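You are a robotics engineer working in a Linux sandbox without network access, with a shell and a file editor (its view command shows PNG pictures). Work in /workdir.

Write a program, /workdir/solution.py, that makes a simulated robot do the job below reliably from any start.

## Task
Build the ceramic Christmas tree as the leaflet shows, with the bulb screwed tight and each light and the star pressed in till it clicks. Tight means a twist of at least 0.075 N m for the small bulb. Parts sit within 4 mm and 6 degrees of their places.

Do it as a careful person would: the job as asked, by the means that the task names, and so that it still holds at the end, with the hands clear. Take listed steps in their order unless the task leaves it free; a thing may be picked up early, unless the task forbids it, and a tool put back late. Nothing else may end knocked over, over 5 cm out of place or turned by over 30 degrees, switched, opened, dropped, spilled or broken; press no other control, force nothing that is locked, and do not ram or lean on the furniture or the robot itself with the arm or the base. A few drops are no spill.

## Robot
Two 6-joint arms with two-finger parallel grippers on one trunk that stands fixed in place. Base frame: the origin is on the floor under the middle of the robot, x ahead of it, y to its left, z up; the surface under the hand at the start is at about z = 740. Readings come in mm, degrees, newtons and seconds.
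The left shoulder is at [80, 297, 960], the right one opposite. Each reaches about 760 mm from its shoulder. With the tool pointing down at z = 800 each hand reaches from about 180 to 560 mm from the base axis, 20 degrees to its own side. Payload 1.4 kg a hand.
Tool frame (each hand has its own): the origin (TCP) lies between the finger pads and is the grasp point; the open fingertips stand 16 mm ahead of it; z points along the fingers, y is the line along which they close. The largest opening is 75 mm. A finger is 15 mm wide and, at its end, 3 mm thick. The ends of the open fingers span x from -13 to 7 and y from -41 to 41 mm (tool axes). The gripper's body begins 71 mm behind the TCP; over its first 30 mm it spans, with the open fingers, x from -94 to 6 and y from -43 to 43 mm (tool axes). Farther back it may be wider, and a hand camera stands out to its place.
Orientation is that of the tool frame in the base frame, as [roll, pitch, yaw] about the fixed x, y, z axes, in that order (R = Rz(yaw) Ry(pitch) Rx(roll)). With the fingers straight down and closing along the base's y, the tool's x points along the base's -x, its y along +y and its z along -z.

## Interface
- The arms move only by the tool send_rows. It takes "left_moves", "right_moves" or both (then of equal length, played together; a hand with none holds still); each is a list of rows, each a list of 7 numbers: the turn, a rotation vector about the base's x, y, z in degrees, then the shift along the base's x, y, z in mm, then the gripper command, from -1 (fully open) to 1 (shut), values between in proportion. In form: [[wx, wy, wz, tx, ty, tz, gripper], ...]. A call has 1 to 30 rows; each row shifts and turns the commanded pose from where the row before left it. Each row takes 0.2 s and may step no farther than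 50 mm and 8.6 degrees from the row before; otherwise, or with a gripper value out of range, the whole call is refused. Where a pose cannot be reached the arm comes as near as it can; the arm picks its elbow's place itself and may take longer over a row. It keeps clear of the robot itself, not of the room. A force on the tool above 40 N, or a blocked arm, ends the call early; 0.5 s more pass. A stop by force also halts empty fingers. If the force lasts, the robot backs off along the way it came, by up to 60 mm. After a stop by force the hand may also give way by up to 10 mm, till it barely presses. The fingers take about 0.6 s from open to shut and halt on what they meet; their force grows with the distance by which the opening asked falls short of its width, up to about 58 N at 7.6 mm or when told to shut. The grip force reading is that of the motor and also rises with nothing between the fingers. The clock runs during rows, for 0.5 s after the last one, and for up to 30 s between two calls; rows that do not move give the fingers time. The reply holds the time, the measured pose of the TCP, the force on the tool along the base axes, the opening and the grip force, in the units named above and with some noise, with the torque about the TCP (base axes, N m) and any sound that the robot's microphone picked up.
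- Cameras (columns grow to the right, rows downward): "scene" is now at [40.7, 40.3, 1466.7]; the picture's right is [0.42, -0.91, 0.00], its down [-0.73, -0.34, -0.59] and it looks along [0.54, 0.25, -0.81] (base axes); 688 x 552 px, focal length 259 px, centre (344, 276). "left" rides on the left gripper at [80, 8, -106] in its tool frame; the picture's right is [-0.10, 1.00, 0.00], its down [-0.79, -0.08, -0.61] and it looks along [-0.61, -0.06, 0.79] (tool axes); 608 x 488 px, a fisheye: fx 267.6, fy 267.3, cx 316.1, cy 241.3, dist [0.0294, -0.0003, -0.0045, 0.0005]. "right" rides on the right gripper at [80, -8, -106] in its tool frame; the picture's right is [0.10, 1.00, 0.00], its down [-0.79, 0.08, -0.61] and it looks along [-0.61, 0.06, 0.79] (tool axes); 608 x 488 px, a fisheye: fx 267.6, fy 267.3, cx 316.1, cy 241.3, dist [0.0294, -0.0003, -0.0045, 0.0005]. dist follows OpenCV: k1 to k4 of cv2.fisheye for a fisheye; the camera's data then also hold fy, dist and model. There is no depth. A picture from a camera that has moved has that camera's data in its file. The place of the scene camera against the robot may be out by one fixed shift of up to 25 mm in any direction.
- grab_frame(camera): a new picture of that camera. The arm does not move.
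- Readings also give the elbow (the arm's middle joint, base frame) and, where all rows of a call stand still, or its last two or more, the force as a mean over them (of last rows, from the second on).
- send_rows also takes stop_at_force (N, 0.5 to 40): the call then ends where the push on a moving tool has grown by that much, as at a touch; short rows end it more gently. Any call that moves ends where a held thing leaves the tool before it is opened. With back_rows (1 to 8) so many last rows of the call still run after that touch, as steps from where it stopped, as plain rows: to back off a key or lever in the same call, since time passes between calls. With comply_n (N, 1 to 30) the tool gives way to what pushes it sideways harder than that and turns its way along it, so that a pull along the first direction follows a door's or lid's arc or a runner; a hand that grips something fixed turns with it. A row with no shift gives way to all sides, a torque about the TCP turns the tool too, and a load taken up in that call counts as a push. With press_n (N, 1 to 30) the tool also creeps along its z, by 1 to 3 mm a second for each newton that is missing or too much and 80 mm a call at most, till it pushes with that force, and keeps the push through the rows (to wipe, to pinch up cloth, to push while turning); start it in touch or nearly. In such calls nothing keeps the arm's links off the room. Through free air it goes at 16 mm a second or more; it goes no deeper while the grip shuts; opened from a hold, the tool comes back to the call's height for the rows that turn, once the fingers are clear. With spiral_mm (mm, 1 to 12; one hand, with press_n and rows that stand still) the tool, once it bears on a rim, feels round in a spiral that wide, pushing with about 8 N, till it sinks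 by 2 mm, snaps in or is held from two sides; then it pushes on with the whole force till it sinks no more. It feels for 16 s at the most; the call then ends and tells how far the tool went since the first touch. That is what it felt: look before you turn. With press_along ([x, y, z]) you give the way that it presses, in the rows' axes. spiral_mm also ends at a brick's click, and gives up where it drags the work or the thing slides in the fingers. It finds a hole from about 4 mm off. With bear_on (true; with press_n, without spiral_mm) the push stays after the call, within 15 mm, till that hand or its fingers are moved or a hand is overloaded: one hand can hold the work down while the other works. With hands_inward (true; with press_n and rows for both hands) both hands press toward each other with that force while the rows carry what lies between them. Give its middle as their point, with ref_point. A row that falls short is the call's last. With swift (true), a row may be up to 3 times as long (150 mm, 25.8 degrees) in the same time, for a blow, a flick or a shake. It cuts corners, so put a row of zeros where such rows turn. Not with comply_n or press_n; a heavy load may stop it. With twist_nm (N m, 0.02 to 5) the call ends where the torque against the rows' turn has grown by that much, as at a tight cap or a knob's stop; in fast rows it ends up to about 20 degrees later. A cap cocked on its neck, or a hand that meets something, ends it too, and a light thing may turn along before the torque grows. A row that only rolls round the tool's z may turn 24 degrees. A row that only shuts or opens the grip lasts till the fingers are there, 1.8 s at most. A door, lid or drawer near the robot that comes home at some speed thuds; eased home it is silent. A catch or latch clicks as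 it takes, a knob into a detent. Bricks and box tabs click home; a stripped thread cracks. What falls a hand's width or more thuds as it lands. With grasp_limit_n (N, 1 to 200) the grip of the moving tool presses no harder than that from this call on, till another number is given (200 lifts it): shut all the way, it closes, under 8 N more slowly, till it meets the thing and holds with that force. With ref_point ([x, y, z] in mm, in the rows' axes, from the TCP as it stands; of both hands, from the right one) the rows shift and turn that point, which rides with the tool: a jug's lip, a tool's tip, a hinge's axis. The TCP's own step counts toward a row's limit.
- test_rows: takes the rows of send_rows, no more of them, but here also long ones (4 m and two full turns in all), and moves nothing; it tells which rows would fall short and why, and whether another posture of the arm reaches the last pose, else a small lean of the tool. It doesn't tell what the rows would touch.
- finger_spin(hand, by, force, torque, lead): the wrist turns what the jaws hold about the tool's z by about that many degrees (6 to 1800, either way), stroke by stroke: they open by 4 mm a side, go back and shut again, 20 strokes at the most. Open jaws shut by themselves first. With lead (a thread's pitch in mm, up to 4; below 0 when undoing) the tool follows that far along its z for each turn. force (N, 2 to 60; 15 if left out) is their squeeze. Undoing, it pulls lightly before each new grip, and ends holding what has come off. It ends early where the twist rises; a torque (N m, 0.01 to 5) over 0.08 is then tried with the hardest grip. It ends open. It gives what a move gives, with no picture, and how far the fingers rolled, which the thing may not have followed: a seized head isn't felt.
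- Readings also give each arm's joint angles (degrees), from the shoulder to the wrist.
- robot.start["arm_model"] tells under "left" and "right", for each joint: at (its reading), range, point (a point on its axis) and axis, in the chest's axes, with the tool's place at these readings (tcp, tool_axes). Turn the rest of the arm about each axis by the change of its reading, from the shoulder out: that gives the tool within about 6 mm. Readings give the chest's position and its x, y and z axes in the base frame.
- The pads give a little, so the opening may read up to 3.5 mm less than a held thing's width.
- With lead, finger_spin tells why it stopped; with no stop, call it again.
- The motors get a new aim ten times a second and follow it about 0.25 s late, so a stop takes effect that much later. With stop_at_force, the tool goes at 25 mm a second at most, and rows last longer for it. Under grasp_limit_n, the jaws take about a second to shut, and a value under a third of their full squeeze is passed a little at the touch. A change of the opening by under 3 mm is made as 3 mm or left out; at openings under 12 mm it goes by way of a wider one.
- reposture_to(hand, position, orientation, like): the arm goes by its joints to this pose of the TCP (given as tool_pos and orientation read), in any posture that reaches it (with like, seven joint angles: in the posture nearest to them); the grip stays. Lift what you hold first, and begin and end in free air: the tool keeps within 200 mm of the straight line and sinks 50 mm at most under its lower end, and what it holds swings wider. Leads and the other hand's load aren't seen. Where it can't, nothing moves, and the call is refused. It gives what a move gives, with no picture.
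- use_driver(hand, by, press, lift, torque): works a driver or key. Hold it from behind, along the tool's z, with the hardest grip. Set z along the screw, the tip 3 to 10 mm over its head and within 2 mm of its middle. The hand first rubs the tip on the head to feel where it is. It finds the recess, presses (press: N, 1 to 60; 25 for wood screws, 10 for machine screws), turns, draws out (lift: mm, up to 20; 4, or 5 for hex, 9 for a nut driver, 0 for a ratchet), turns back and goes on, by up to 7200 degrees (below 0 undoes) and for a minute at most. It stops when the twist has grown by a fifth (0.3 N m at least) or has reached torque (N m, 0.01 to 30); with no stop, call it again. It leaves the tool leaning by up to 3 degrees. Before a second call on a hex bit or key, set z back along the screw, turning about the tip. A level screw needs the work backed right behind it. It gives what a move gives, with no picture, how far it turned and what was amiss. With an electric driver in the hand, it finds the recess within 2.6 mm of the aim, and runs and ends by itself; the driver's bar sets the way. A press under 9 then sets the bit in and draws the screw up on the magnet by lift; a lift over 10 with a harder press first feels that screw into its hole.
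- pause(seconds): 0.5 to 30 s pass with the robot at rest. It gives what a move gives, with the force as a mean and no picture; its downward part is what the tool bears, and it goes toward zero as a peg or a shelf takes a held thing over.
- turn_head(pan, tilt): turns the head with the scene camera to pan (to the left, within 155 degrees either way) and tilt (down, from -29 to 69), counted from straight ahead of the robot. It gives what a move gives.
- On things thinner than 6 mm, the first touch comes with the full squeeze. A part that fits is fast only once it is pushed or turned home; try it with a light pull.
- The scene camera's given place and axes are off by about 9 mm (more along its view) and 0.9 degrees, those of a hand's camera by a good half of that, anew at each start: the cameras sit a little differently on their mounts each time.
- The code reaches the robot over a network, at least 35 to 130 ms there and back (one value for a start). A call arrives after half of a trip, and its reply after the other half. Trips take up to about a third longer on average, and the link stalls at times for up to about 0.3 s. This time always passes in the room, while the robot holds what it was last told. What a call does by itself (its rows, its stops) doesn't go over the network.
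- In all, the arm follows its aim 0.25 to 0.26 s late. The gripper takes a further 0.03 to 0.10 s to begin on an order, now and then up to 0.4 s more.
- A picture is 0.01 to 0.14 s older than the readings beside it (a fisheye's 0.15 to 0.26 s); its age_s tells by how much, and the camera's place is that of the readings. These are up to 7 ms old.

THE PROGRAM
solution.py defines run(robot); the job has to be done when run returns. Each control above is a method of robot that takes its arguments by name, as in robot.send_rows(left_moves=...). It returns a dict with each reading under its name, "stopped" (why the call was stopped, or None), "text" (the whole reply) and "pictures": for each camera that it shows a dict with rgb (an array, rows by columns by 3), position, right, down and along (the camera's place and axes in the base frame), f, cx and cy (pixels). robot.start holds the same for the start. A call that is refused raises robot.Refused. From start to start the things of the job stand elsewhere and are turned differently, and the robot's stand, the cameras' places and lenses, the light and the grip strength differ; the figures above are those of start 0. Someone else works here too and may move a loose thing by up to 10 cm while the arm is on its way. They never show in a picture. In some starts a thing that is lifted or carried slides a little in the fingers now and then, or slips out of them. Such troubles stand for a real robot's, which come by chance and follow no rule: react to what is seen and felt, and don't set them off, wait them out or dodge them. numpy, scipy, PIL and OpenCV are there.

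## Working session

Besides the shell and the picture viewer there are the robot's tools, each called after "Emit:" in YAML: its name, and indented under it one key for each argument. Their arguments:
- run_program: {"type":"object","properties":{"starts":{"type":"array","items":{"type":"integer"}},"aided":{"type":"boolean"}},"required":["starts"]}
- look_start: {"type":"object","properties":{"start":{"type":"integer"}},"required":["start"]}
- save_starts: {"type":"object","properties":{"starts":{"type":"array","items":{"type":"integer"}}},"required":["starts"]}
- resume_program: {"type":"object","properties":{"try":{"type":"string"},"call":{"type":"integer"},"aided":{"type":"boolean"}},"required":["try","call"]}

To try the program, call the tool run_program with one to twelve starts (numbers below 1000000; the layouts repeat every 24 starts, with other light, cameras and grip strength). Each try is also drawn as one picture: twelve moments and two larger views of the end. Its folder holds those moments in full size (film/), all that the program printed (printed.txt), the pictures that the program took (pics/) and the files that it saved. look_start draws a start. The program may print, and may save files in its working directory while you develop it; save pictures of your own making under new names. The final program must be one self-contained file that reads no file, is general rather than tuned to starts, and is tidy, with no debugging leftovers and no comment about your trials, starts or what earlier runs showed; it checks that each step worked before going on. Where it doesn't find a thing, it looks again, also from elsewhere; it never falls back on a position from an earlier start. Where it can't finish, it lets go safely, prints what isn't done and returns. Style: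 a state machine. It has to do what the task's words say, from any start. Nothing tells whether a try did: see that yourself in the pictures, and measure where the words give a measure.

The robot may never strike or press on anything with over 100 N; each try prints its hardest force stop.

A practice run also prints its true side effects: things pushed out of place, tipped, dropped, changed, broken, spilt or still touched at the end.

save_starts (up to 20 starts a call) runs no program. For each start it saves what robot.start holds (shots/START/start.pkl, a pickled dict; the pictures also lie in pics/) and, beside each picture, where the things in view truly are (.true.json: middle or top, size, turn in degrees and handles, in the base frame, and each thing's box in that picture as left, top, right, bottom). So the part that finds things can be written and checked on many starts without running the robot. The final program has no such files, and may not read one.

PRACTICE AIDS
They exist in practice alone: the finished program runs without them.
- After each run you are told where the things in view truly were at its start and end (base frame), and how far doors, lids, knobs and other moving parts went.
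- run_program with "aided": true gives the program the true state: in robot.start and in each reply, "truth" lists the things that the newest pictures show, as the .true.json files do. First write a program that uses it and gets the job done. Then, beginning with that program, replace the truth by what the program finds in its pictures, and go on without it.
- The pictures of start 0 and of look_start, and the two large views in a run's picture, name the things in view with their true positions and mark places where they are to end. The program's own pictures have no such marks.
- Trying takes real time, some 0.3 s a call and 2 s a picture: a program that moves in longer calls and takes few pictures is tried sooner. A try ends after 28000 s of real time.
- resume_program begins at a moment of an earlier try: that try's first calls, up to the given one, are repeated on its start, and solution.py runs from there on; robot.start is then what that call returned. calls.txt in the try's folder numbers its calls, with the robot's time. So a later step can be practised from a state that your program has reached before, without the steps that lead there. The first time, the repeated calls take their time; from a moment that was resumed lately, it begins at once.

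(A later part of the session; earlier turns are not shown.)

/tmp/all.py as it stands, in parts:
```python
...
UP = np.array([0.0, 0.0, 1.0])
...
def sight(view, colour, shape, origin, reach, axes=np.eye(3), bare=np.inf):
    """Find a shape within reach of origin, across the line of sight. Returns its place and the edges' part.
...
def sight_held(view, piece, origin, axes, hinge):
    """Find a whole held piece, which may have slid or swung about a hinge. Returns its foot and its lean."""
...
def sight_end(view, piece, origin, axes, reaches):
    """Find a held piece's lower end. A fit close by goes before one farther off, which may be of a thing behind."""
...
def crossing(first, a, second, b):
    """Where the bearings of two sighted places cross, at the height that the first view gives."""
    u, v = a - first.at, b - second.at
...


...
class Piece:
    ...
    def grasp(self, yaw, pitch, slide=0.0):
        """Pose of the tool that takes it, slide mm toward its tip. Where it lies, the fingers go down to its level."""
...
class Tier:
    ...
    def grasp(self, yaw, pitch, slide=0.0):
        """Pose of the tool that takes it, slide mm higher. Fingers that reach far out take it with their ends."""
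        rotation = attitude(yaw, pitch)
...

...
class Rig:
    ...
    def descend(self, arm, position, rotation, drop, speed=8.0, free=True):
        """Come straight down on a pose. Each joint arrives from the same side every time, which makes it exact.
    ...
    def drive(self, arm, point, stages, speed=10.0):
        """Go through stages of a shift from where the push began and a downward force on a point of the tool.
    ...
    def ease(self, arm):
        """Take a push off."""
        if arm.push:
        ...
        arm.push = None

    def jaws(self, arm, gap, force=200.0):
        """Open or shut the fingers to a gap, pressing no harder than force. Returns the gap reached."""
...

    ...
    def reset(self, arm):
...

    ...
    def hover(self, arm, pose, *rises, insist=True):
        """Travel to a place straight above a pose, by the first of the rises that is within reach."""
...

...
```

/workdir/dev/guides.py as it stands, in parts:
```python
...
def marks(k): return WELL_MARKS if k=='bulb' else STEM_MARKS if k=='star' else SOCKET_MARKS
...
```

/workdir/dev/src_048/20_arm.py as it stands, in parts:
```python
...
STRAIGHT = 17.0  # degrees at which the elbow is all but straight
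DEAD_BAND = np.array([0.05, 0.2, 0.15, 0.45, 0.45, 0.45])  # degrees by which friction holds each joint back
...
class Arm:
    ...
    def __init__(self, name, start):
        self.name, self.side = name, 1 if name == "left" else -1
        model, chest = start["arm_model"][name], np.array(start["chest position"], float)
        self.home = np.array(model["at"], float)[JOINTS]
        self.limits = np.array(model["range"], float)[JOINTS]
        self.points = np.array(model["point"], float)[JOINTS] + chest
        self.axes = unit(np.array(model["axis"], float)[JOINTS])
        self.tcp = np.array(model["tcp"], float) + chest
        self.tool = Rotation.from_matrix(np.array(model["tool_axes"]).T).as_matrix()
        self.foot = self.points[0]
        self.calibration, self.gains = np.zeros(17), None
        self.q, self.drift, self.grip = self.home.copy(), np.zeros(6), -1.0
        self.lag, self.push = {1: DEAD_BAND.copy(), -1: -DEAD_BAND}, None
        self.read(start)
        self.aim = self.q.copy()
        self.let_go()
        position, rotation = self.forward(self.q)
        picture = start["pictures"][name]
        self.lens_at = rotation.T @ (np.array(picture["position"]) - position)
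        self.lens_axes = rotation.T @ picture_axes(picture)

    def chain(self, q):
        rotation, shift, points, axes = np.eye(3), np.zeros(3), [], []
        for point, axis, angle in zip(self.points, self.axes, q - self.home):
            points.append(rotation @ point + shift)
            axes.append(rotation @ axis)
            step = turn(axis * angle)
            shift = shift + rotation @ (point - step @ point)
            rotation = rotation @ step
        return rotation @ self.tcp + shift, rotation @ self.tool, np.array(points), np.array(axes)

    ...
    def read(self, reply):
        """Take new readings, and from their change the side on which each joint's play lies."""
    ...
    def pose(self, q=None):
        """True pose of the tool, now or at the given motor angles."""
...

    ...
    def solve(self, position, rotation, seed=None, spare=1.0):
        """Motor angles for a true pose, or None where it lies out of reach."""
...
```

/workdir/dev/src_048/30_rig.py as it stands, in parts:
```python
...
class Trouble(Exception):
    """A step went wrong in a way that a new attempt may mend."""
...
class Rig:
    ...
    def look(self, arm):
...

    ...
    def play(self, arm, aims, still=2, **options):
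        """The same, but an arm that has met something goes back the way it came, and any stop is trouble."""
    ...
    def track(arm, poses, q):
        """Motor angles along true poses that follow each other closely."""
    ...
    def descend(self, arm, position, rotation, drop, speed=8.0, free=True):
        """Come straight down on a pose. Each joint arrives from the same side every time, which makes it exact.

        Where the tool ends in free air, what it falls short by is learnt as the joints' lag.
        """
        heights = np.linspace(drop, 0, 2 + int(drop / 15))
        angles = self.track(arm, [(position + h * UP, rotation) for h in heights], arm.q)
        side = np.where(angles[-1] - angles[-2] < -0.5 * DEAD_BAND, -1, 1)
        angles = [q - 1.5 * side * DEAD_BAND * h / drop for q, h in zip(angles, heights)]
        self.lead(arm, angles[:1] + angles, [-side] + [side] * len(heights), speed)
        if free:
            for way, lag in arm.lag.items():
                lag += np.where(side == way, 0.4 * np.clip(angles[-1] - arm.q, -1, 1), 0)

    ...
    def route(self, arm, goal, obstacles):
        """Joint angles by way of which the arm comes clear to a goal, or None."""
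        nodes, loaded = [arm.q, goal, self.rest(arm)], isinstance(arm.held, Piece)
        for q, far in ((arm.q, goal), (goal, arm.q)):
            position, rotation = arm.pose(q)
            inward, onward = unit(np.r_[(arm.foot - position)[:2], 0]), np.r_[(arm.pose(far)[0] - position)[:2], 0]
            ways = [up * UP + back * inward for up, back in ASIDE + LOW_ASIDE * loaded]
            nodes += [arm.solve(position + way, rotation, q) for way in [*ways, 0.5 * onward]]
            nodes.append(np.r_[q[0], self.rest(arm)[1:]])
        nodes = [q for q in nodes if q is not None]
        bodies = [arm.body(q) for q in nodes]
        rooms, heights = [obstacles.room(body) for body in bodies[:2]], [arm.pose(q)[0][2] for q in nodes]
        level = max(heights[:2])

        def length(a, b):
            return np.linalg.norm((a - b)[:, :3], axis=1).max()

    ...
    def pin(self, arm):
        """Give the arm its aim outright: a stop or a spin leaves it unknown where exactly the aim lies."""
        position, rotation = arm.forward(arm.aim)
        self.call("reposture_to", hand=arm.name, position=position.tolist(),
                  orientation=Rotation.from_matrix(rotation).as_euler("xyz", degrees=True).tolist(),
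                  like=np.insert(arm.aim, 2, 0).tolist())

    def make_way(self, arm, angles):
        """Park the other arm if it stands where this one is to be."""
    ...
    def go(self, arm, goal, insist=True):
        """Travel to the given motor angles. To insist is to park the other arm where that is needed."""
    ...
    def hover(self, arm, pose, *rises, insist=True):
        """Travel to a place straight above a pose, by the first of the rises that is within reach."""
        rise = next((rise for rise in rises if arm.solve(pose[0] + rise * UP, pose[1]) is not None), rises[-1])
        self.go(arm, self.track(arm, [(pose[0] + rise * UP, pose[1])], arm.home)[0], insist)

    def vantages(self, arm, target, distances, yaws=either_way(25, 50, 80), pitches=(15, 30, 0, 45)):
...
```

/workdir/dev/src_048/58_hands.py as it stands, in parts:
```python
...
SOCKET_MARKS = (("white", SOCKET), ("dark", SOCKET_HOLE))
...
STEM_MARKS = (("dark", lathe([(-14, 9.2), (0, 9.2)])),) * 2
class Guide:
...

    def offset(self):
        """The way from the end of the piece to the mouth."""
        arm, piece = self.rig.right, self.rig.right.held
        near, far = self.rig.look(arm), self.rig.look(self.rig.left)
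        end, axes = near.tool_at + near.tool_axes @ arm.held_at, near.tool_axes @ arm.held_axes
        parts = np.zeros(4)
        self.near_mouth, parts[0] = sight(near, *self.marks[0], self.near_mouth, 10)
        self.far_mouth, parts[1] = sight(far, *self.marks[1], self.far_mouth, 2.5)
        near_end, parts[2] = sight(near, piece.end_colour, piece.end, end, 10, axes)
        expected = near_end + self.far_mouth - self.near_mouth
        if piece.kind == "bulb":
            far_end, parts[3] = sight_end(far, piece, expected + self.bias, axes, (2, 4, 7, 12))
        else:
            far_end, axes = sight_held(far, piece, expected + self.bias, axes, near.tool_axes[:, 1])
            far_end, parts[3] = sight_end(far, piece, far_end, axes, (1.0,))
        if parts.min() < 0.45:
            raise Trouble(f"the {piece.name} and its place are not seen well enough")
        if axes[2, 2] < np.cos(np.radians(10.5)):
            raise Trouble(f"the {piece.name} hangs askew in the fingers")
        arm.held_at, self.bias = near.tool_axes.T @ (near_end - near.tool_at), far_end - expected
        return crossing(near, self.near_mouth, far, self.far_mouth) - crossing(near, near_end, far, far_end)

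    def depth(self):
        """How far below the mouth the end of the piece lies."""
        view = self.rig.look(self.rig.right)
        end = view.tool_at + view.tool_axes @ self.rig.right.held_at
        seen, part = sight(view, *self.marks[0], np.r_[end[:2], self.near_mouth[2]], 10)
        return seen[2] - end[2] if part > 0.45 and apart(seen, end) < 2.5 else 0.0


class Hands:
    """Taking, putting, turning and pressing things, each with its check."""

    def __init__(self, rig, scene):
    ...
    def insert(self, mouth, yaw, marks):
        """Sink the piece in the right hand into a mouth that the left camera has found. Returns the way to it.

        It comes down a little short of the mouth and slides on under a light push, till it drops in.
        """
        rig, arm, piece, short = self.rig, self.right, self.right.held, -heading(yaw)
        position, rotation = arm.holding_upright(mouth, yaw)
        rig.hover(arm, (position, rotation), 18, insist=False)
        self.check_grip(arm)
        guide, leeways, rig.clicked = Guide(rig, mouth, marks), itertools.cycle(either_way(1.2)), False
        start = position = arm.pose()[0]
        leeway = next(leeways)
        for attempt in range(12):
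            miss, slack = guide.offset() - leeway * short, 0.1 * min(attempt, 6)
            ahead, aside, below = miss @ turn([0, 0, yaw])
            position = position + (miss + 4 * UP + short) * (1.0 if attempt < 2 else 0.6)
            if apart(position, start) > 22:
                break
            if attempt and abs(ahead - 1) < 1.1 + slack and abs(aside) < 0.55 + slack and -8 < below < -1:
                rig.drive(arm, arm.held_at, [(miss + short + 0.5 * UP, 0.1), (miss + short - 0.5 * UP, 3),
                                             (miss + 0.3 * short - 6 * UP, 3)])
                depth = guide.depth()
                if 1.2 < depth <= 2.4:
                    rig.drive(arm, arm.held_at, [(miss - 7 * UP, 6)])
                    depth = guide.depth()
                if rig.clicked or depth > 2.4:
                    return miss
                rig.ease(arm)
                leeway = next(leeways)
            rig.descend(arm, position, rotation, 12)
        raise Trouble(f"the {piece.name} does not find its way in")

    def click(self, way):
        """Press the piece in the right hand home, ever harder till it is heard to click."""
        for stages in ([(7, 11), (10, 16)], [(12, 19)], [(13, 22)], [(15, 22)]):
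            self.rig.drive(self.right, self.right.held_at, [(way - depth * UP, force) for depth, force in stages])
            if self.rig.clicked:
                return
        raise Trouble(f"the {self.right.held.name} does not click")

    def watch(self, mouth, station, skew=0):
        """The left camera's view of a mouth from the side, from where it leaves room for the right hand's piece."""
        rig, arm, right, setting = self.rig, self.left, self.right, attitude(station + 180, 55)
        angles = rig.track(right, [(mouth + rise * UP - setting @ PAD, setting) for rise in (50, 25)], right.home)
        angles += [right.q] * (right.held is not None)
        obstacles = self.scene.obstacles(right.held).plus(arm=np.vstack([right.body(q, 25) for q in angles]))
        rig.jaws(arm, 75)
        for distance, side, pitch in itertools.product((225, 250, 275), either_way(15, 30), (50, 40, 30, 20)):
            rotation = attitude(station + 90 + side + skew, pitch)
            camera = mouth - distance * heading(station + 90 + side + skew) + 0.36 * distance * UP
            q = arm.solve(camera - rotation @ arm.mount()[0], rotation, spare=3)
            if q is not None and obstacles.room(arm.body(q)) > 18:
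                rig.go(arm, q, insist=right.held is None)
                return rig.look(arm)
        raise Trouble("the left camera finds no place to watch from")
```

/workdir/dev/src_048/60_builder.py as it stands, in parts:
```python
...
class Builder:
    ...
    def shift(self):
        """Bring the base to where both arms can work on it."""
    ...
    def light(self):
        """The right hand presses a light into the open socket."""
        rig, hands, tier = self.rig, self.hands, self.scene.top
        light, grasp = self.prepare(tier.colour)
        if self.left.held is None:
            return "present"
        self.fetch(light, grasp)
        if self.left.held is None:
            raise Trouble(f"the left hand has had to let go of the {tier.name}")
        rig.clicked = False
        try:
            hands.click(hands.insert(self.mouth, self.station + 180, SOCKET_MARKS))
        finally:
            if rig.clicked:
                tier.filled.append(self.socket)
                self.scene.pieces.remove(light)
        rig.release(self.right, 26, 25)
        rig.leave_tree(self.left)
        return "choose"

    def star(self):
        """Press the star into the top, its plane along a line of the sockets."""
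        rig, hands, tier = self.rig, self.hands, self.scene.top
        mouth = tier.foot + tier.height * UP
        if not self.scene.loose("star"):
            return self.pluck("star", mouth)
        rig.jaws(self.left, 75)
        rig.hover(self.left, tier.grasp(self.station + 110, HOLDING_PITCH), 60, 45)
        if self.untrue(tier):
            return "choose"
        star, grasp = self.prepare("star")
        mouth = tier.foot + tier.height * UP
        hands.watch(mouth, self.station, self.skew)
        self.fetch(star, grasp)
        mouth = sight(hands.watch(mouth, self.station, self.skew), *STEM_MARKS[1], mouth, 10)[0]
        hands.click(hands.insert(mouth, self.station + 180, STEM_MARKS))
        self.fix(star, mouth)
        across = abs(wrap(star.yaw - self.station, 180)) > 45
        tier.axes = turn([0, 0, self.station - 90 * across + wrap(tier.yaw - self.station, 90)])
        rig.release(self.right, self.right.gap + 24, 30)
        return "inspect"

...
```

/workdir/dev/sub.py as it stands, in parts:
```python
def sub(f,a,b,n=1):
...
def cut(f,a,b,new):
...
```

```bash
cd /workdir/dev; cat sub.py; cat > t.py <<'E'
from sub import *
sub('src/20_arm.py','''        self.lag, self.push = {1: DEAD_BAND.copy(), -1: -DEAD_BAND}, None
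        self.read(start)
''','''        self.push = None
        self.forget_lag()
        self.read(start)
''')
sub('src/20_arm.py','''    def chain(self, q):''','''    def forget_lag(self):
        """By how much each joint stops short of its aim, either way, till more is learnt."""
        self.lag = {1: DEAD_BAND.copy(), -1: -DEAD_BAND}

    def chain(self, q):''')
sub('src/30_rig.py','''        Where the tool ends in free air, what it falls short by is learnt as the joints' lag.
''','''        Where the tool ends in free air with the elbow well bent, what it falls short by is learnt as the joints' lag.
''')
sub('src/30_rig.py','''        if free:
''','''        if free and arm.q[2] > 4 * STRAIGHT:
''')
sub('src/30_rig.py','''                  like=np.insert(arm.aim, 2, 0).tolist())
''','''                  like=np.insert(arm.aim, 2, 0).tolist())
        arm.forget_lag()
''')
sub('src/30_rig.py','''        """Travel to a place straight above a pose, by the first of the rises that is within reach."""
        rise = next((rise for rise in rises if arm.solve(pose[0] + rise * UP, pose[1]) is not None), rises[-1])
        self.go(arm, self.track(arm, [(pose[0] + rise * UP, pose[1])], arm.home)[0], insist)
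''','''        """Travel to a place straight above a pose, by the first of the rises that is well within reach. Returns it."""
        rise = next((rise for rise in rises if arm.solve(pose[0] + rise * UP, pose[1], spare=3) is not None), rises[-1])
        self.go(arm, self.track(arm, [(pose[0] + rise * UP, pose[1])], arm.home)[0], insist)
        return rise
''')
sub('src/30_rig.py','''            nodes += [arm.solve(position + way, rotation, q) for way in [*ways, 0.5 * onward]]
''','''            nodes += [arm.solve(position + way, rotation, q, 1 + 2 * loaded) for way in [*ways, 0.5 * onward]]
''')
cut('src/58_hands.py','    def offset(self):','    def depth(self):','''    def offset(self):
        """The way from the end of the piece to the mouth. A hand that has not come to rest is given time."""
        for _ in range(3):
            way = self.sighting()
            if way is not None:
                return way
            self.rig.play(self.rig.right, [], 6)
        raise Trouble(f"the {self.rig.right.held.name} and its place are not seen well enough")

    def sighting(self):
        """The same by one picture of each camera, or None."""
        arm, piece = self.rig.right, self.rig.right.held
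        near, far = self.rig.look(arm), self.rig.look(self.rig.left)
        end, axes = near.tool_at + near.tool_axes @ arm.held_at, near.tool_axes @ arm.held_axes
        parts = np.zeros(4)
        near_mouth, parts[0] = sight(near, *self.marks[0], self.near_mouth, 10)
        far_mouth, parts[1] = sight(far, *self.marks[1], self.far_mouth, 2.5)
        near_end, parts[2] = sight(near, piece.end_colour, piece.end, end, 10, axes)
        expected = near_end + far_mouth - near_mouth
        if piece.kind == "bulb":
            far_end, parts[3] = sight_end(far, piece, expected + self.bias, axes, (2, 4, 7, 12))
        else:
            far_end, axes = sight_held(far, piece, expected + self.bias, axes, near.tool_axes[:, 1])
            far_end, parts[3] = sight_end(far, piece, far_end, axes, (1.0,))
        if parts.min() < 0.45:
            return None
        if axes[2, 2] < np.cos(np.radians(10.5)):
            raise Trouble(f"the {piece.name} hangs askew in the fingers")
        self.near_mouth, self.far_mouth = near_mouth, far_mouth
        arm.held_at, self.bias = near.tool_axes.T @ (near_end - near.tool_at), far_end - expected
        return crossing(near, near_mouth, far, far_mouth) - crossing(near, near_end, far, far_end)

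''')
E
python3 t.py; grep -n "def offset" -A3 src/58_hands.py; grep -n "def depth" -B3 -A2 src/58_hands.py
```

```text
def sub(f,a,b,n=1):
    f='/workdir/dev/'+f; s=open(f).read(); assert s.count(a)>=1,(f,a); assert n==0 or s.count(a)==1,('many',f,a); open(f,'w').write(s.replace(a,b))
def cut(f,a,b,new):
    f='/workdir/dev/'+f; s=open(f).read(); i=s.index(a); j=s.index(b,i) if b else len(s); open(f,'w').write(s[:i]+new+s[j:])
17:    def offset(self):
18-        """The way from the end of the piece to the mouth. A hand that has not come to rest is given time."""
19-        for _ in range(3):
20-            way = self.sighting()
46-        arm.held_at, self.bias = near.tool_axes.T @ (near_end - near.tool_at), far_end - expected
47-        return crossing(near, near_mouth, far, far_mouth) - crossing(near, near_end, far, far_end)
48-
49:    def depth(self):
50-        """How far below the mouth the end of the piece lies."""
51-        view = self.rig.look(self.rig.right)
```

```bash
cd /workdir/runs; awk '$1>=1122 && $1<=1148' 048_start214/log.txt | cut -c1-150; echo; for d in 04[678]_*; do grep -B12 "does not click" $d/log.txt | grep -E "depth|drive|click" | cut -c1-110 | sed "s/^/${d:4} /"; done | grep -v start214 | head -40
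```

```text
1122   lift r gap 7.4 F [ 1.  -0.4 -0.9]
1123   jaws l 75 -> 75.0 (0 N) F [ 1.  -0.2  0.5]
1128   offset miss [ -3.5   4.5 -18.4] mouth [408.1 246.5 965.2]  y [-2.1  0.7  0.1] 0.87 | d [-0.1 -0.7  0.8] 0.80 | d [-4.1  2.8  0.8] 0.78 | d [-0.
1129   descend r at [ 402.7  236.7 1013.3] err [ 0.4  0.4 -3.5] F [-0.3 -0.1 -0.1]
1131   offset miss [-1.8 -0.3  3.8] mouth [409.  247.4 969.4]  d [0.9 0.9 4.1] 0.74 | d [-0.4 -0.8  0.3] 0.78 | y [0.2 0.1 0.8] 0.86 | y [1.8 2.7 0.2]
1132   descend r at [ 401.4  234.2 1021. ] err [1.1 1.9 0.7] F [1.7 2.6 0. ]
1134   offset miss [ -0.2   0.  -10.8] mouth [408.3 246.5 966.1]  d [-0.7 -0.9 -3.2] 0.78 | d [-0.  -0.1  0.1] 0.84 | y [-0.1 -0.2 -1. ] 0.87 | y [-0.
1135   descend r at [ 401.1  233.5 1017. ] err [0.8 0.7 3.2] F [2.3 2.1 0.5]
1137   offset miss [ 0.5 -0.7 -9.8] mouth [409.1 245.9 965.6]  d [ 0.7 -0.6 -0.5] 0.79 | d [-0.3 -0.2 -0.3] 0.80 | y [-0.   0.1  0.2] 0.87 | y [ 0.1  
1138   descend r at [ 401.3  233.1 1013.5] err [0.4 1.  1.2] F [ 0.1  1.4 -0.6]
1140   offset miss [ 1.2  0.1 -3.3] mouth [408.5 246.3 965.8]  d [-0.6  0.4  0.2] 0.79 | d [-0.1 -0.  -0.1] 0.80 | y [-0.1 -0.2 -0.9] 0.77 | y [0.3 0.
1141   drive r [ 0.4  0.8 -9.3] 3 at [404.4 239.3 962.9] F [-0.4  0.1  6.1] []
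1142   depth 2.6 ['d [-0.   0.5  1.4] 0.76']
1143   drive r [  0.6   1.1 -13.3] 16 at [402.  236.  954.5] F [ 0.  -1.6 16.2] []
1144   drive r [  0.6   1.1 -15.3] 19 at [401.5 234.3 951.2] F [ 1.3  1.3 20.9] []
1145   drive r [  0.6   1.1 -16.3] 22 at [401. 234. 946.] F [ 1.8  1.6 21.8] []
1146   drive r [  0.6   1.1 -18.3] 22 at [400.5 234.1 944.7] F [ 2.1  1.8 21.9] []
1146 == recover t 2221.9 real 6590
1147   drive r [  0.6   1.1 -18.3] 0 at [406.  241.8 957.8] F [0.2 0.4 0.8] []
1148   lift r gap 7.4 F [-2.7 -2.2 -1.6]

start191  311   drive l [0. 0. 0.] 20 at [475.6 111.7 837.7] F [ 0.2 -0.7 18.3] [([481.0, 104.0, 811.0], -85.0, 0, [775
start191  322   drive r [  1.1   0.2 -10.1] 3 at [412.9  57.  791.1] F [-2.3 -1.   5.9] [([412.0, 55.0, 814.0], -169.0,
start191  323   depth 3.5 ['w [-0.2 -0.  -1.3] 0.88']
start191  324   drive r [  1.3   0.4 -14.1] 16 at [407.3  51.9 779.3] F [-3.3 -2.5 22.5] [([412.0, 55.0, 812.0], -170.0
start191  325   drive r [  1.3   0.4 -16.1] 19 at [406.5  50.9 776.2] F [-3.6 -3.6 26.6] [([412.0, 56.0, 812.0], -170.0
start191  326   drive r [  1.3   0.4 -17.1] 22 at [405.9  50.6 775. ] F [-0.1 -0.9 26.3] [([413.0, 56.0, 812.0], -170.0
start191  327   drive r [  1.3   0.4 -19.1] 22 at [406.2  51.  773.8] F [-3.5 -3.9 30. ] [([413.0, 56.0, 812.0], -172.0
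start191 !!!! light: the red light does not click
start200  459   drive r [ 1.   1.  -8.4] 3 at [418.2 117.9 791. ] F [-1.4 -1.5  6.5] [([410.0, 123.0, 814.0], -130.0, 1
start200  460   depth 2.9 ['w [-0.3 -0.1 -2.2] 1.00']
start200  461   drive r [  1.2   1.1 -12.4] 16 at [414.2 113.  782. ] F [-3.8 -3.3 22.1] [([410.0, 123.0, 813.0], -131.
start200  462   drive r [  1.2   1.1 -14.4] 19 at [412.2 111.7 777.6] F [-0.2  0.6 22.1] [([410.0, 123.0, 812.0], -131.
start200  463   drive r [  1.2   1.1 -15.4] 22 at [411.7 111.1 774.6] F [-2.8 -1.9 26.2] [([410.0, 123.0, 812.0], -131.
start200  464   drive r [  1.2   1.1 -17.4] 22 at [411.4 110.7 773.6] F [-3.4 -3.1 29.1] [([410.0, 123.0, 812.0], -131.
start200 !!!! light: the red light does not click
start202  249   drive r [  0.3  -0.2 -10.8] 3 at [353.2 131.7 791.8] F [-5.  -6.9 12.1] [([353.0, 134.0, 814.0], -68.0,
start202  250   depth 2.1 ['w [-0.1 -0.1 -1.9] 0.99']
start202  251   drive r [  0.5   0.  -11.8] 6 at [352.4 131.3 790. ] F [-4.8 -8.1 16. ] [([353.0, 135.0, 813.0], -68.0,
start202  252   depth 2.9 ['w [ 0.  -0.1 -0.8] 0.99']
start202  253   drive r [  0.5   0.  -14.8] 16 at [347.8 125.4 777.7] F [-2.2 -2.8 23.3] [([353.0, 135.0, 812.0], -68.0
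start202  254   drive r [  0.5   0.  -16.8] 19 at [347.  124.7 775.3] F [-4.  -4.1 29.1] [([353.0, 135.0, 812.0], -68.0
start202  255   drive r [  0.5   0.  -17.8] 22 at [346.  124.2 774.1] F [-3.9 -5.  31.7] [([354.0, 135.0, 812.0], -68.0
start202  256   drive r [  0.5   0.  -19.8] 22 at [346.1 124.6 773.1] F [-2.9 -4.8 32.5] [([354.0, 135.0, 812.0], -68.0
start202 !!!! light: the red light does not click
```

```bash
cd /workdir/dev; cat > t.py <<'E'
from sub import *
sub('src/58_hands.py','''        rig.hover(arm, (position, rotation), 18, insist=False)
''','''        drop = min(12, rig.hover(arm, (position, rotation), 18, 13, 9, insist=False) - 4)
''')
sub('src/58_hands.py','''                depth = guide.depth()
                if 1.2 < depth <= 2.4:
''','''                depth, enough = guide.depth(), 4.0 if piece.kind == "star" and attempt < 6 else 2.4
                if 1.2 < depth <= enough:
''')
sub('src/58_hands.py','rig.clicked or depth > 2.4','rig.clicked or depth > enough')
sub('src/58_hands.py','rig.descend(arm, position, rotation, 12)','rig.descend(arm, position, rotation, drop)')
cut('src/58_hands.py','    def click(self, way):','    def watch(','''    def press_in(self, mouth, yaw, marks):
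        """Insert the piece in the right hand and press it home, ever harder till it is heard to click."""
        rig, arm = self.rig, self.right
        for _ in range(3):
            way = self.insert(mouth, yaw, marks)
            for stages in ([(7, 11), (10, 16)], [(12, 19)], [(13, 22)], [(15, 22)]):
                rig.drive(arm, arm.held_at, [(way - depth * UP, force) for depth, force in stages])
                if rig.clicked:
                    return
            rig.ease(arm)
            rig.shift(arm, 20 * UP)
        raise Trouble(f"the {arm.held.name} does not click")

''')
sub('src/60_builder.py','hands.click(hands.insert(self.mouth, self.station + 180, SOCKET_MARKS))','hands.press_in(self.mouth, self.station + 180, SOCKET_MARKS)')
sub('src/60_builder.py','hands.click(hands.insert(mouth, self.station + 180, STEM_MARKS))','hands.press_in(mouth, self.station + 180, STEM_MARKS)')
sub('src/60_builder.py','''        rig.jaws(self.left, 75)
        rig.hover(self.left, tier.grasp(self.station + 110''','''        rig.reset(self.right)
        rig.jaws(self.left, 75)
        rig.hover(self.left, tier.grasp(self.station + 110''')
E
python3 t.py; awk 'length>120' src/*.py; cd ../runs; for s in 212; do grep -n -B14 "middle tier is not well" 048_start$s/log.txt | cut -c1-170; done
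```

```text
417- 583  take yellow light [308.9 217.7 745.9] right 33 35 28.7
418- 584   jaws r 50 -> 49.9 (0 N) F [ 0.   1.7 -0.4]
419- 586   again yellow light True [308.2 217.1 745.9] d [-0.8 -0.6  0. ] yaw 33.6 0.3 [([316.0, 221.0, 746.0], 34.0, 90, [740.0, 752.0])]
420- 587   jaws r 28.7 -> 29.0 (0 N) F [-0.8 -1.9 -0.1]
421- 588   descend r at [304.6 214.8 756.7] err [-0.8  0.9  3.8] F [ 0.  -0.1  0.8]
422- 589   jaws r 0 -> 10.3 (60 N) F [ 0.3 -0.1 -0.1]
423- 590   lift r gap 10.3 F [ 0.  -1.  -0.4]
424- 592   descend r at [ 356.8 -140.1  777.7] err [0.4 1.8 1.8] F [-0.6  0.5  3.2]
425- 593   jaws r 28.7 -> 28.3 (0 N) F [ 0.7 -0.2  0.8]
426- 594  take middle tier [447.2 199.1 895.5] left 35 25 69.0
427- 596   again middle tier True [443.  198.2 896.7] d [-4.3 -0.9  1.2] yaw -71.4 -16.1 [([449.0, 206.0, 874.0], 74.0, 13, [820.0, 927.0])]
428- 597   jaws l 69 -> 69.1 (0 N) F [-1.3  0.8 -0.2]
429- 598   descend l at [439.5 195.8 905.8] err [-0.1  0.7  0.9] F [ 0.3  0.6 -0.1]
430- 599   jaws l 0 -> 0.0 (46 N) F [-1.1  1.1  7.2]
431:!!!! present: the middle tier is not well in the fingers
432- 599 == recover t 1245.5 real 2778
433- 600   jaws r 75 -> 74.9 (0 N) F [-0.4  0.1 -0.7]
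434- 602   jaws l 30 -> 30.0 (0 N) F [1.4 0.4 7.3]
435- 605   reset r [ 0.1 -0.2  0.1  0.4 -0.2 -0.3]
436- 607   reset l [-0.  -0.  -0.1  0.5 -0.4 -0.5]
437- 607 == survey t 1260.3 real 2799
438- 629 == choose t 1300.5 real 2877
439- 629 == present t 1300.5 real 2877
440- 629  take middle tier [443.  198.2 896.7] left 31 25 69.0
441- 630   jaws l 69 -> 69.1 (0 N) F [1.4 1.  0. ]
442- 632   again middle tier True [443.3 196.5 896.5] d [ 0.3 -1.7 -0.2] yaw -80.0 -8.6 [([449.0, 202.0, 874.0], 66.0, 13, [821.0, 927.0])]
443- 633   descend l at [439.6 194.4 905.6] err [-0.2  0.5 -1.1] F [-0.3 -0.4  0.6]
444- 634   jaws l 0 -> 0.0 (45 N) F [ 0.5  1.5 11.2]
445:!!!! present: the middle tier is not well in the fingers
```

```bash
cd /workdir/runs; awk '/^!!!!/{if(p)print; next} {p=($1>=483 && $1<=583)} p' 048_start212/log.txt | grep -v "jaws r\|choose" | cut -c1-175 | sed -n 1,75p
```

```text
 483 == stack t 1026.7 real 2316
 484   jaws l 75 -> 74.9 (0 N) F [-0.2  0.3 -1.1]
 486   again large tier True [446.8 199.8 843.6] d [ 0.7 -1.   0. ] yaw -7.8 -0.3 [([453.0, 204.0, 811.0], 113.0, 0, [775.0, 847.0])]
 486  take middle tier [297.4 668.2 802.7] left 57 20 75
 488   again middle tier True [295.8 667.  803.9] d [-1.6 -1.2  1.2] yaw 32.3 -0.1 [([293.0, 669.0, 773.0], 177.0, 0, [740.0, 806.0])]
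 489   descend l at [294.  664.2 813.3] err [ 1.  -0.3 -0. ] F [-0.1  0.2  0.6]
 490   jaws l 0 -> 33.4 (59 N) F [-0.7 -2.   1.3]
 491   lift l gap 33.4 F [-0.5  0.1 -3.5]
 493   descend l at [444.1 200.9 922.5] err [ 0.5  0.  -0.1] F [ 0.3  0.6 -1.5]
 494   hang [0. 0. 0.]
 495   descend l at [444.1 200.9 904.5] err [ 0.5  0.4 -0.3] F [-0.5  0.1 -1.8]
 496   drive l [0. 0. 0.] 1 at [447.8 200.  894.3] F [-1.   0.  -1.8] [([452.0, 209.0, 866.0], 102.0, 0, [833.0, 899.0])]
 497   drive l [0. 0. 0.] 3 at [447.2 200.1 893.8] F [ 0.8 -1.9  4.9] [([452.0, 209.0, 866.0], 102.0, 0, [833.0, 899.0])]
 498   drive l [0. 0. 0.] 0 at [447.7 199.4 894.1] F [-2.2  1.7 -1.1] [([452.0, 209.0, 866.0], 102.0, 0, [833.0, 899.0])]
 498   stand [446.8 199.8 831.6] high -1.0
 499   jaws l 75 -> 74.9 (0 N) F [ 0.   0.2 -0.2]
 500 == present t 1057.4 real 2419
 500  take yellow light [403.9  69.4 745.9] left -2 10 28.7
 504   again yellow light True [402.   70.1 745.9] d [-2.   0.7  0. ] yaw -2.5 -0.0 [([412.0, 72.0, 746.0], -2.0, 90, [740.0, 752.0])]
 505   jaws l 28.7 -> 29.3 (0 N) F [ 1.1 -0.2  0. ]
 506   descend l at [401.1  70.1 757.1] err [ 0.1  0.7 -0.2] F [-1.8  1.1  0.2]
 507   jaws l 0 -> 10.3 (59 N) F [0.  0.6 2.4]
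 508   lift l gap 10.3 F [ 0.  -0.3 -0.8]
 510   descend l at [ 356.4 -101.4  776.5] err [ 1.8  0.  -0.3] F [ 0.6 -0.5 -0.1]
 511   jaws l 28.7 -> 28.3 (0 N) F [-1.3  2.2 -0.2]
 512  take middle tier [446.8 199.8 895.6] left -24 25 69.0
 513   jaws l 69 -> 68.4 (0 N) F [ 0.  -0.5 -0.6]
 515   again middle tier True [447.2 199.1 895.5] d [ 0.4 -0.7 -0.1] yaw -42.7 -0.3 [([452.0, 209.0, 866.0], 102.0, 0, [833.0, 899.0])]
 516   descend l at [443.4 200.9 904.6] err [ 0.1  0.1 -0.4] F [-0.4  0.7  1. ]
 517   jaws l 0 -> 33.1 (59 N) F [0.4 1.6 2.7]
 519   drive l [0. 0. 0.] 9 at [445.5 198.5 893.5] F [0.5 1.1 2.8] [([452.0, 210.0, 866.0], 90.0, 0, [833.0, 899.0])]
 520   drive l [0. 0. 0.] 20 at [442.8 199.1 890.9] F [ 1.7 -0.4 18.8] [([452.0, 210.0, 866.0], 90.0, 0, [833.0, 899.0])]
 521 == light t None real 2526
 521  take yellow light [ 356.9 -102.1  764.2] right -56 -35 28.7
 524   again yellow light True [ 354.1 -104.3  764.2] d [-3.2 -0.1  0. ] yaw -56.1 0.1 [([365.0, -101.0, 765.0], -146.0, 89, [757.0, 773.0])]
 526   descend r at [ 359.2 -111.9  775.9] err [ 0.4  0.1 -0.9] F [-0.4 -0.6  1.4]
 528   lift r gap 10.6 F [ 0.3 -0.1 -0.7]
 531   offset miss [  1.1   2.6 -17. ] mouth [404.8 145.2 855.1]  w [-1.8  1.5  0.9] 0.97 | d [0.7 0.1 0.2] 1.00 | y [0.  0.  0.3] 0.85 | y [-0.6 -0.9  1. ] 0.80 | y [-0.1 -0.
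 532   descend r at [398.1 136.7 887. ] err [-0.2 -1.1 -0.1] F [0.4 0.1 1. ]
 534   offset miss [ 2.7  0.8 -3.1] mouth [404.6 145.5 855.7]  w [-0.2  0.2  0.6] 0.98 | d [-0.1 -0.1  0.1] 1.00 | y [ 0.1 -0.   0.1] 0.83 | y [ 0.   0.4 -0.5] 0.78 | y [-0.2 
 535   descend r at [398.5 138.5 887.9] err [ 0.2 -1.  -0.7] F [ 0.1 -0.5  0. ]
 537   offset miss [-0.2  0.1 -3.4] mouth [404.6 145.4 855.6]  w [-0.  -0.  -0.1] 0.98 | d [-0.1 -0.  -0. ] 1.00 | y [-0.   0.  -0.1] 0.80 | y [ 0.6  0.4 -0.2] 0.80 | y [-0.1 
 538   drive r [-0.4 -0.3 -9.4] 3 at [404.6 144.9 848. ] F [-0.8 -2.4  7.1] [([413.0, 149.0, 872.0], -99.0, 3, [851.0, 892.0])]
 539   depth 5.1 ['w [ 0.  -0.1 -0.5] 1.00']
 540    TEXT heard: snap
 540   drive r [ -0.2  -0.1 -13.4] 16 at [400.6 140.1 834.4] F [ 3.   3.6 14.3] [([413.0, 150.0, 866.0], -99.0, 3, [845.0, 886.0])]
 541   drive r [ -0.2  -0.1 -13.4] 0 at [405.2 145.9 844. ] F [-1.2 -3.2  2.9] [([413.0, 150.0, 866.0], -99.0, 3, [845.0, 886.0])]
 544   drive l [0. 0. 0.] 0 at [446.4 198.3 894.4] F [-1.4  0.5  0.6] [([452.0, 210.0, 866.0], 90.0, 0, [833.0, 899.0])]
 545   jaws l 69 -> 69.1 (0 N) F [ 1.2 -1.1  0.4]
 546 == present t 1137.5 real 2636
 546  take yellow light [254.7  58.1 745.9] right 11 -25 28.7
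 550   again yellow light True [254.9  61.5 745.9] d [0.2 3.3 0. ] yaw -167.9 0.9 [([263.0, 63.0, 746.0], -168.0, 90, [740.0, 752.0])]
 552    TEXT the right forearm leant on something, up to 13 N
 552   descend r at [261.5  62.9 757.2] err [-0.4 -2.   7.7] F [-1.9 -1.5  2.7]
 553    TEXT the right forearm leant on something, up to 13 N
!!!! present: the yellow light is not well in the fingers
 553 == recover t 1154.7 real 2666
 554    TEXT the right forearm leant on something, up to 13 N
 555    TEXT the right forearm leant on something, up to 13 N
 556   jaws l 75 -> 74.9 (0 N) F [-0.9 -0.4 -1. ]
 559   reset r [-0.  -0.2 -0.1  0.2  0.4 -0.3]
 561   reset l [-0.1 -0.2  0.1 -0.4 -0.5 -0.4]
 561 == survey t 1169.2 real 2681
 583 == present t 1206.3 real 2732
 583  take yellow light [308.9 217.7 745.9] right 33 35 28.7
```

```bash
cd /workdir/runs; awk '/^!!!!/{if(p)print; next} {p=($1>=634 && $1<=735)} p' 048_start212/log.txt | grep -v "jaws r\|choose" | cut -c1-175 | sed -n 1,50p
```

```text
 634   jaws l 0 -> 0.0 (45 N) F [ 0.5  1.5 11.2]
!!!! present: the middle tier is not well in the fingers
 634 == recover t 1312.1 real 2897
 637   jaws l 30 -> 30.2 (1 N) F [1.2 2.7 2.5]
 640   reset r [-0.  -0.2  0.2 -0.6  0.   0.2]
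 642   reset l [ 0.1 -0.  -0.2  0.7 -0.2 -0.6]
 642 == survey t 1323.7 real 2924
 664 == present t 1360.5 real 3001
 664  take middle tier [443.3 196.5 896.5] left 10 25 69.0
 665   jaws l 69 -> 69.1 (0 N) F [1.3 1.2 0.6]
 667   again middle tier True [450.1 198.4 894.2] d [ 6.8  1.9 -2.3] yaw -81.9 -2.0 [([458.0, 207.0, 866.0], 63.0, 0, [833.0, 899.0])]
 668   descend l at [445.9 197.7 903.2] err [-0.8 -0.9 -0.8] F [-1.3  0.3  0. ]
 669   jaws l 0 -> 32.9 (58 N) F [-2.3  0.2  1.3]
 671   drive l [0. 0. 0.] 9 at [448.  197.3 893. ] F [ 0.1 -1.2  3.2] [([460.0, 204.0, 866.0], 17.0, 0, [833.0, 899.0])]
 672   drive l [0. 0. 0.] 20 at [445.4 198.1 890.4] F [ 1.3  0.  17.3] [([460.0, 204.0, 866.0], 17.0, 0, [833.0, 899.0])]
 673 == light t None real 3060
 673  take yellow light [ 360.3 -142.6  764.2] right -63 -35 28.7
 675   again yellow light True [ 358.6 -142.3  764.2] d [-0.2  1.1  0. ] yaw -62.5 0.2 [([370.0, -140.0, 765.0], -152.0, 90, [758.0, 772.0])]
 677   descend r at [ 362.9 -150.4  775.9] err [1.1 0.4 1. ] F [-0.5  0.3  0.1]
 679   lift FAILED 
!!!! light: the right arm was stopped: stopped in row 6 (right hand): the held thing left the tool; the commanded pose is now the measured one
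 679 == recover t 1390.2 real 3131
 682   drive l [0. 0. 0.] 0 at [458.  193.6 898. ] F [-2.9  2.4 -0.9] [([466.0, 202.0, 869.0], 14.0, 6, [827.0, 912.0])]
 683   jaws l 75 -> 74.9 (0 N) F [ 1.6 -0.2  0.2]
 686   reset r [-0.  -0.2  0.2  0.4  0.6 -0.3]
 688   reset l [-0.3  0.2  0.1  1.  -1.2 -1.2]
 688 == survey t 1407.1 real 3163
 710 == present t 1443.8 real 3240
 710  take middle tier [450.1 198.4 894.2] left -37 25 69.0
 712   again middle tier True [452.3 196.5 894.6] d [ 2.2 -1.9  0.5] yaw -130.3 -3.0 [([464.0, 204.0, 866.0], 15.0, 0, [833.0, 899.0])]
 713   jaws l 69 -> 69.1 (0 N) F [-1.2  0.3  0.1]
 714   descend l at [448.9 199.1 903.7] err [ 0.2  1.1 -0. ] F [ 0.1 -0.3  0.9]
 715   jaws l 0 -> 32.9 (59 N) F [-2.2  0.6  1.4]
 717   drive l [0. 0. 0.] 9 at [451.6 197.6 893.5] F [ 1.8 -1.5 10.2] [([464.0, 204.0, 866.0], 17.0, 0, [833.0, 899.0])]
 718   drive l [0. 0. 0.] 20 at [449.2 199.4 890.6] F [ 0.4 -0.9 19.3] [([464.0, 204.0, 866.0], 17.0, 0, [833.0, 899.0])]
 719 == light t None real 3289
 719  take yellow light [ 367.2 -148.1  764.2] right -66 -35 28.7
 722   again yellow light True [ 366.  -148.   764.2] d [-0.5  0.3  0. ] yaw -66.0 -0.3 [([377.0, -146.0, 765.0], 23.0, 90, [759.0, 771.0])]
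 724   descend r at [ 369.7 -156.4  775.9] err [0.8 0.2 1.9] F [ 0.1 -0.2  0.9]
 726   lift r gap 10.3 F [-0.1 -0.3 -1.3]
 729   offset miss [ -1.4   1.2 -18.8] mouth [410.5 146.2 854.6]  w [-2.2  1.9  1.3] 0.91 | d [ 0.2 -0.   0.1] 1.00 | y [-0.4  0.3  0. ] 0.94 | y [ 1.4 -0.   0.9] 0.84 | y [-0
 730   descend r at [401.9 133.7 887.7] err [-1.6  0.5  2.1] F [-0.2 -1.3  0.7]
 732   offset miss [ 1.4 -1.6 -6.2] mouth [411.  145.8 854.4]  w [ 0.5 -0.4 -0.2] 0.98 | d [-0.3 -0.5  0.4] 1.00 | y [ 0.4 -0.2  0.3] 0.90 | y [ 0.1  0.8 -0.9] 0.87 | y [-0.3 
 733   descend r at [403.4 133.  885.5] err [-0.7  1.3  2.1] F [-0.5  0.3  0.7]
 735   offset miss [ 0.1 -1.  -3.6] mouth [412.2 145.1 855.1]  w [ 1.2 -0.7  0.6] 0.98 | d [ 0.2  0.4 -0.4] 1.00 | y [ 0.1 -0.1  0.2] 0.94 | y [ 0.1 -0.5  0.6] 0.88 | y [-0.2 
```

```bash
cd /workdir/runs; grep -h "TEXT" 04[678]_*/log.txt | sed 's/^ *[0-9]* *TEXT //; s/[0-9.]\+/N/g' | sort | uniq -c | sort -rn | head -20 | cut -c1-200; echo; grep "leant" 04[5678]_*/log.txt | cut -c1-150; echo; for d in 04[78]_*; do grep -A8 "commanded pose is now" $d/log.txt | grep -E "commanded|drive l|reset l" | cut -c1-150 | sed "s/^/${d:9} /"; done | head -50
```

```text
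    493 heard: snap
    108 fingers rolled: N | strokes: N
    105 fingers rolled: N | strokes: N | stopped: the twist at the wrist rose to the torque asked for
      7 heard: thud
      4 the right forearm leant on something, up to N N
      1 right hand out of reach, approached as far as the arm can: row N (row N: the arm can't take that pose from this posture; short by N mm and N degrees)
      1 heard: thud, thud, thud
      1 heard: thud, thud
      1 heard: crash, thud

045_start146/log.txt: 660    TEXT the right forearm leant on something, up to 5 N
045_start146/log.txt: 934    TEXT the left forearm leant on something, up to 10 N
045_start146/log.txt: 935    TEXT the left forearm leant on something, up to 6 N
045_start146/log.txt: 941    TEXT the left forearm leant on something, up to 4 N
048_start212/log.txt: 552    TEXT the right forearm leant on something, up to 13 N
048_start212/log.txt: 553    TEXT the right forearm leant on something, up to 13 N
048_start212/log.txt: 554    TEXT the right forearm leant on something, up to 13 N
048_start212/log.txt: 555    TEXT the right forearm leant on something, up to 13 N

200 !!!! shift: the left arm was stopped: stopped in row 6 (left hand): the held thing left the tool; the commanded pose is now the measured one
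200  117   reset l [-0.3 -0.1  0.   0.4 -0.1 -0.4]
200 !!!! light: the right arm was stopped: stopped in row 10 (right hand): the held thing left the tool; the commanded pose is now the measured one
200  349   drive l [0. 0. 0.] 0 at [487.8 168.3 847.4] F [-4.6  1.4 -5.5] [([477.0, 175.0, 813.0], -141.0, 0, [777.0, 850.0])]
200  355   reset l [ 0.1  0.2 -0.   0.9 -0.8 -0.8]
200 !!!! stack: the left arm was stopped: stopped in row 4 (left hand): the held thing left the tool; the commanded pose is now the measured one
200  707   reset l [-0.2 -0.1 -0.   0.3  0.4  0.4]
201 !!!! light: the right arm was stopped: stopped in row 6 (right hand): the held thing left the tool; the commanded pose is now the measured one
201  351   drive l [0. 0. 0.] 0 at [466.7 111.2 845.3] F [-2.6  2.1 -4.5] [([469.0, 118.0, 811.0], -143.0, 0, [775.0, 848.0])]
201  357   reset l [-0.4  0.2  0.   0.9 -1.3 -1.3]
212 !!!! light: the right arm was stopped: stopped in row 6 (right hand): the held thing left the tool; the commanded pose is now the measured one
212  682   drive l [0. 0. 0.] 0 at [458.  193.6 898. ] F [-2.9  2.4 -0.9] [([466.0, 202.0, 869.0], 14.0, 6, [827.0, 912.0])]
212  688   reset l [-0.3  0.2  0.1  1.  -1.2 -1.2]
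214 !!!! light: the right arm was stopped: stopped in row 3 (right hand): the arm was blocked; the commanded pose is now the measured one
214  994   drive l [0. 0. 0.] 0 at [416.6 241.4 960. ] F [-3.4  1.6  1.2] [([424.0, 232.0, 927.0], 57.0, 2, [884.0, 969.0])]
214 1000   reset l [-0.2  0.1  0.3  1.1 -1.1 -0.8]
219 !!!! light: the right arm was stopped: stopped in row 7 (right hand): the held thing left the tool; the commanded pose is now the measured one
219  361   drive l [0. 0. 0.] 0 at [485.5 137.3 846.4] F [-3.7  1.9 -5. ] [([486.0, 147.0, 813.0], 98.0, 1, [775.0, 851.0])]
219  367   reset l [-0.1  0.   0.   0.9 -1.  -1. ]
219 !!!! present: the right arm was stopped: stopped in row 30 (right hand): the held thing left the tool; the commanded pose is now the measured one
219  729   reset l [-0.4  0.2 -0.1  0.5 -0.1 -0.3]
220 !!!! shift: the left arm was stopped: stopped in row 4 (left hand): the held thing left the tool; the commanded pose is now the measured one
220  133   reset l [ 0.   0.1 -0.1  0.2  0.5  0.4]
220 !!!! light: the right arm was stopped: stopped in row 11 (right hand): the held thing left the tool; the commanded pose is now the measured one
220  710   drive l [0. 0. 0.] 0 at [402.4 240.3 894.8] F [-4.   0.8 -2.2] [([416.0, 226.0, 867.0], -50.0, 1, [832.0, 901.0])]
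220  716   reset l [-0.1  0.3  0.1  1.1 -1.2 -1.1]
221 !!!! light: the right arm was stopped: stopped in row 6 (right hand): the held thing left the tool; the commanded pose is now the measured one
221  620   drive l [0. 0. 0.] 0 at [454.3 200.4 897.5] F [-4.8  1.4 -3.6] [([459.0, 209.0, 867.0], 88.0, 0, [833.0, 900.0])]
221  627   reset l [ 0.   0.1  0.2  1.  -0.9 -0.9]
223 !!!! present: the right arm was stopped: stopped in row 10 (right hand): the held thing left the tool; the commanded pose is now the measured one
223  350   reset l [ 0.1 -0.2 -0.   0.5  0.5  0.5]
```

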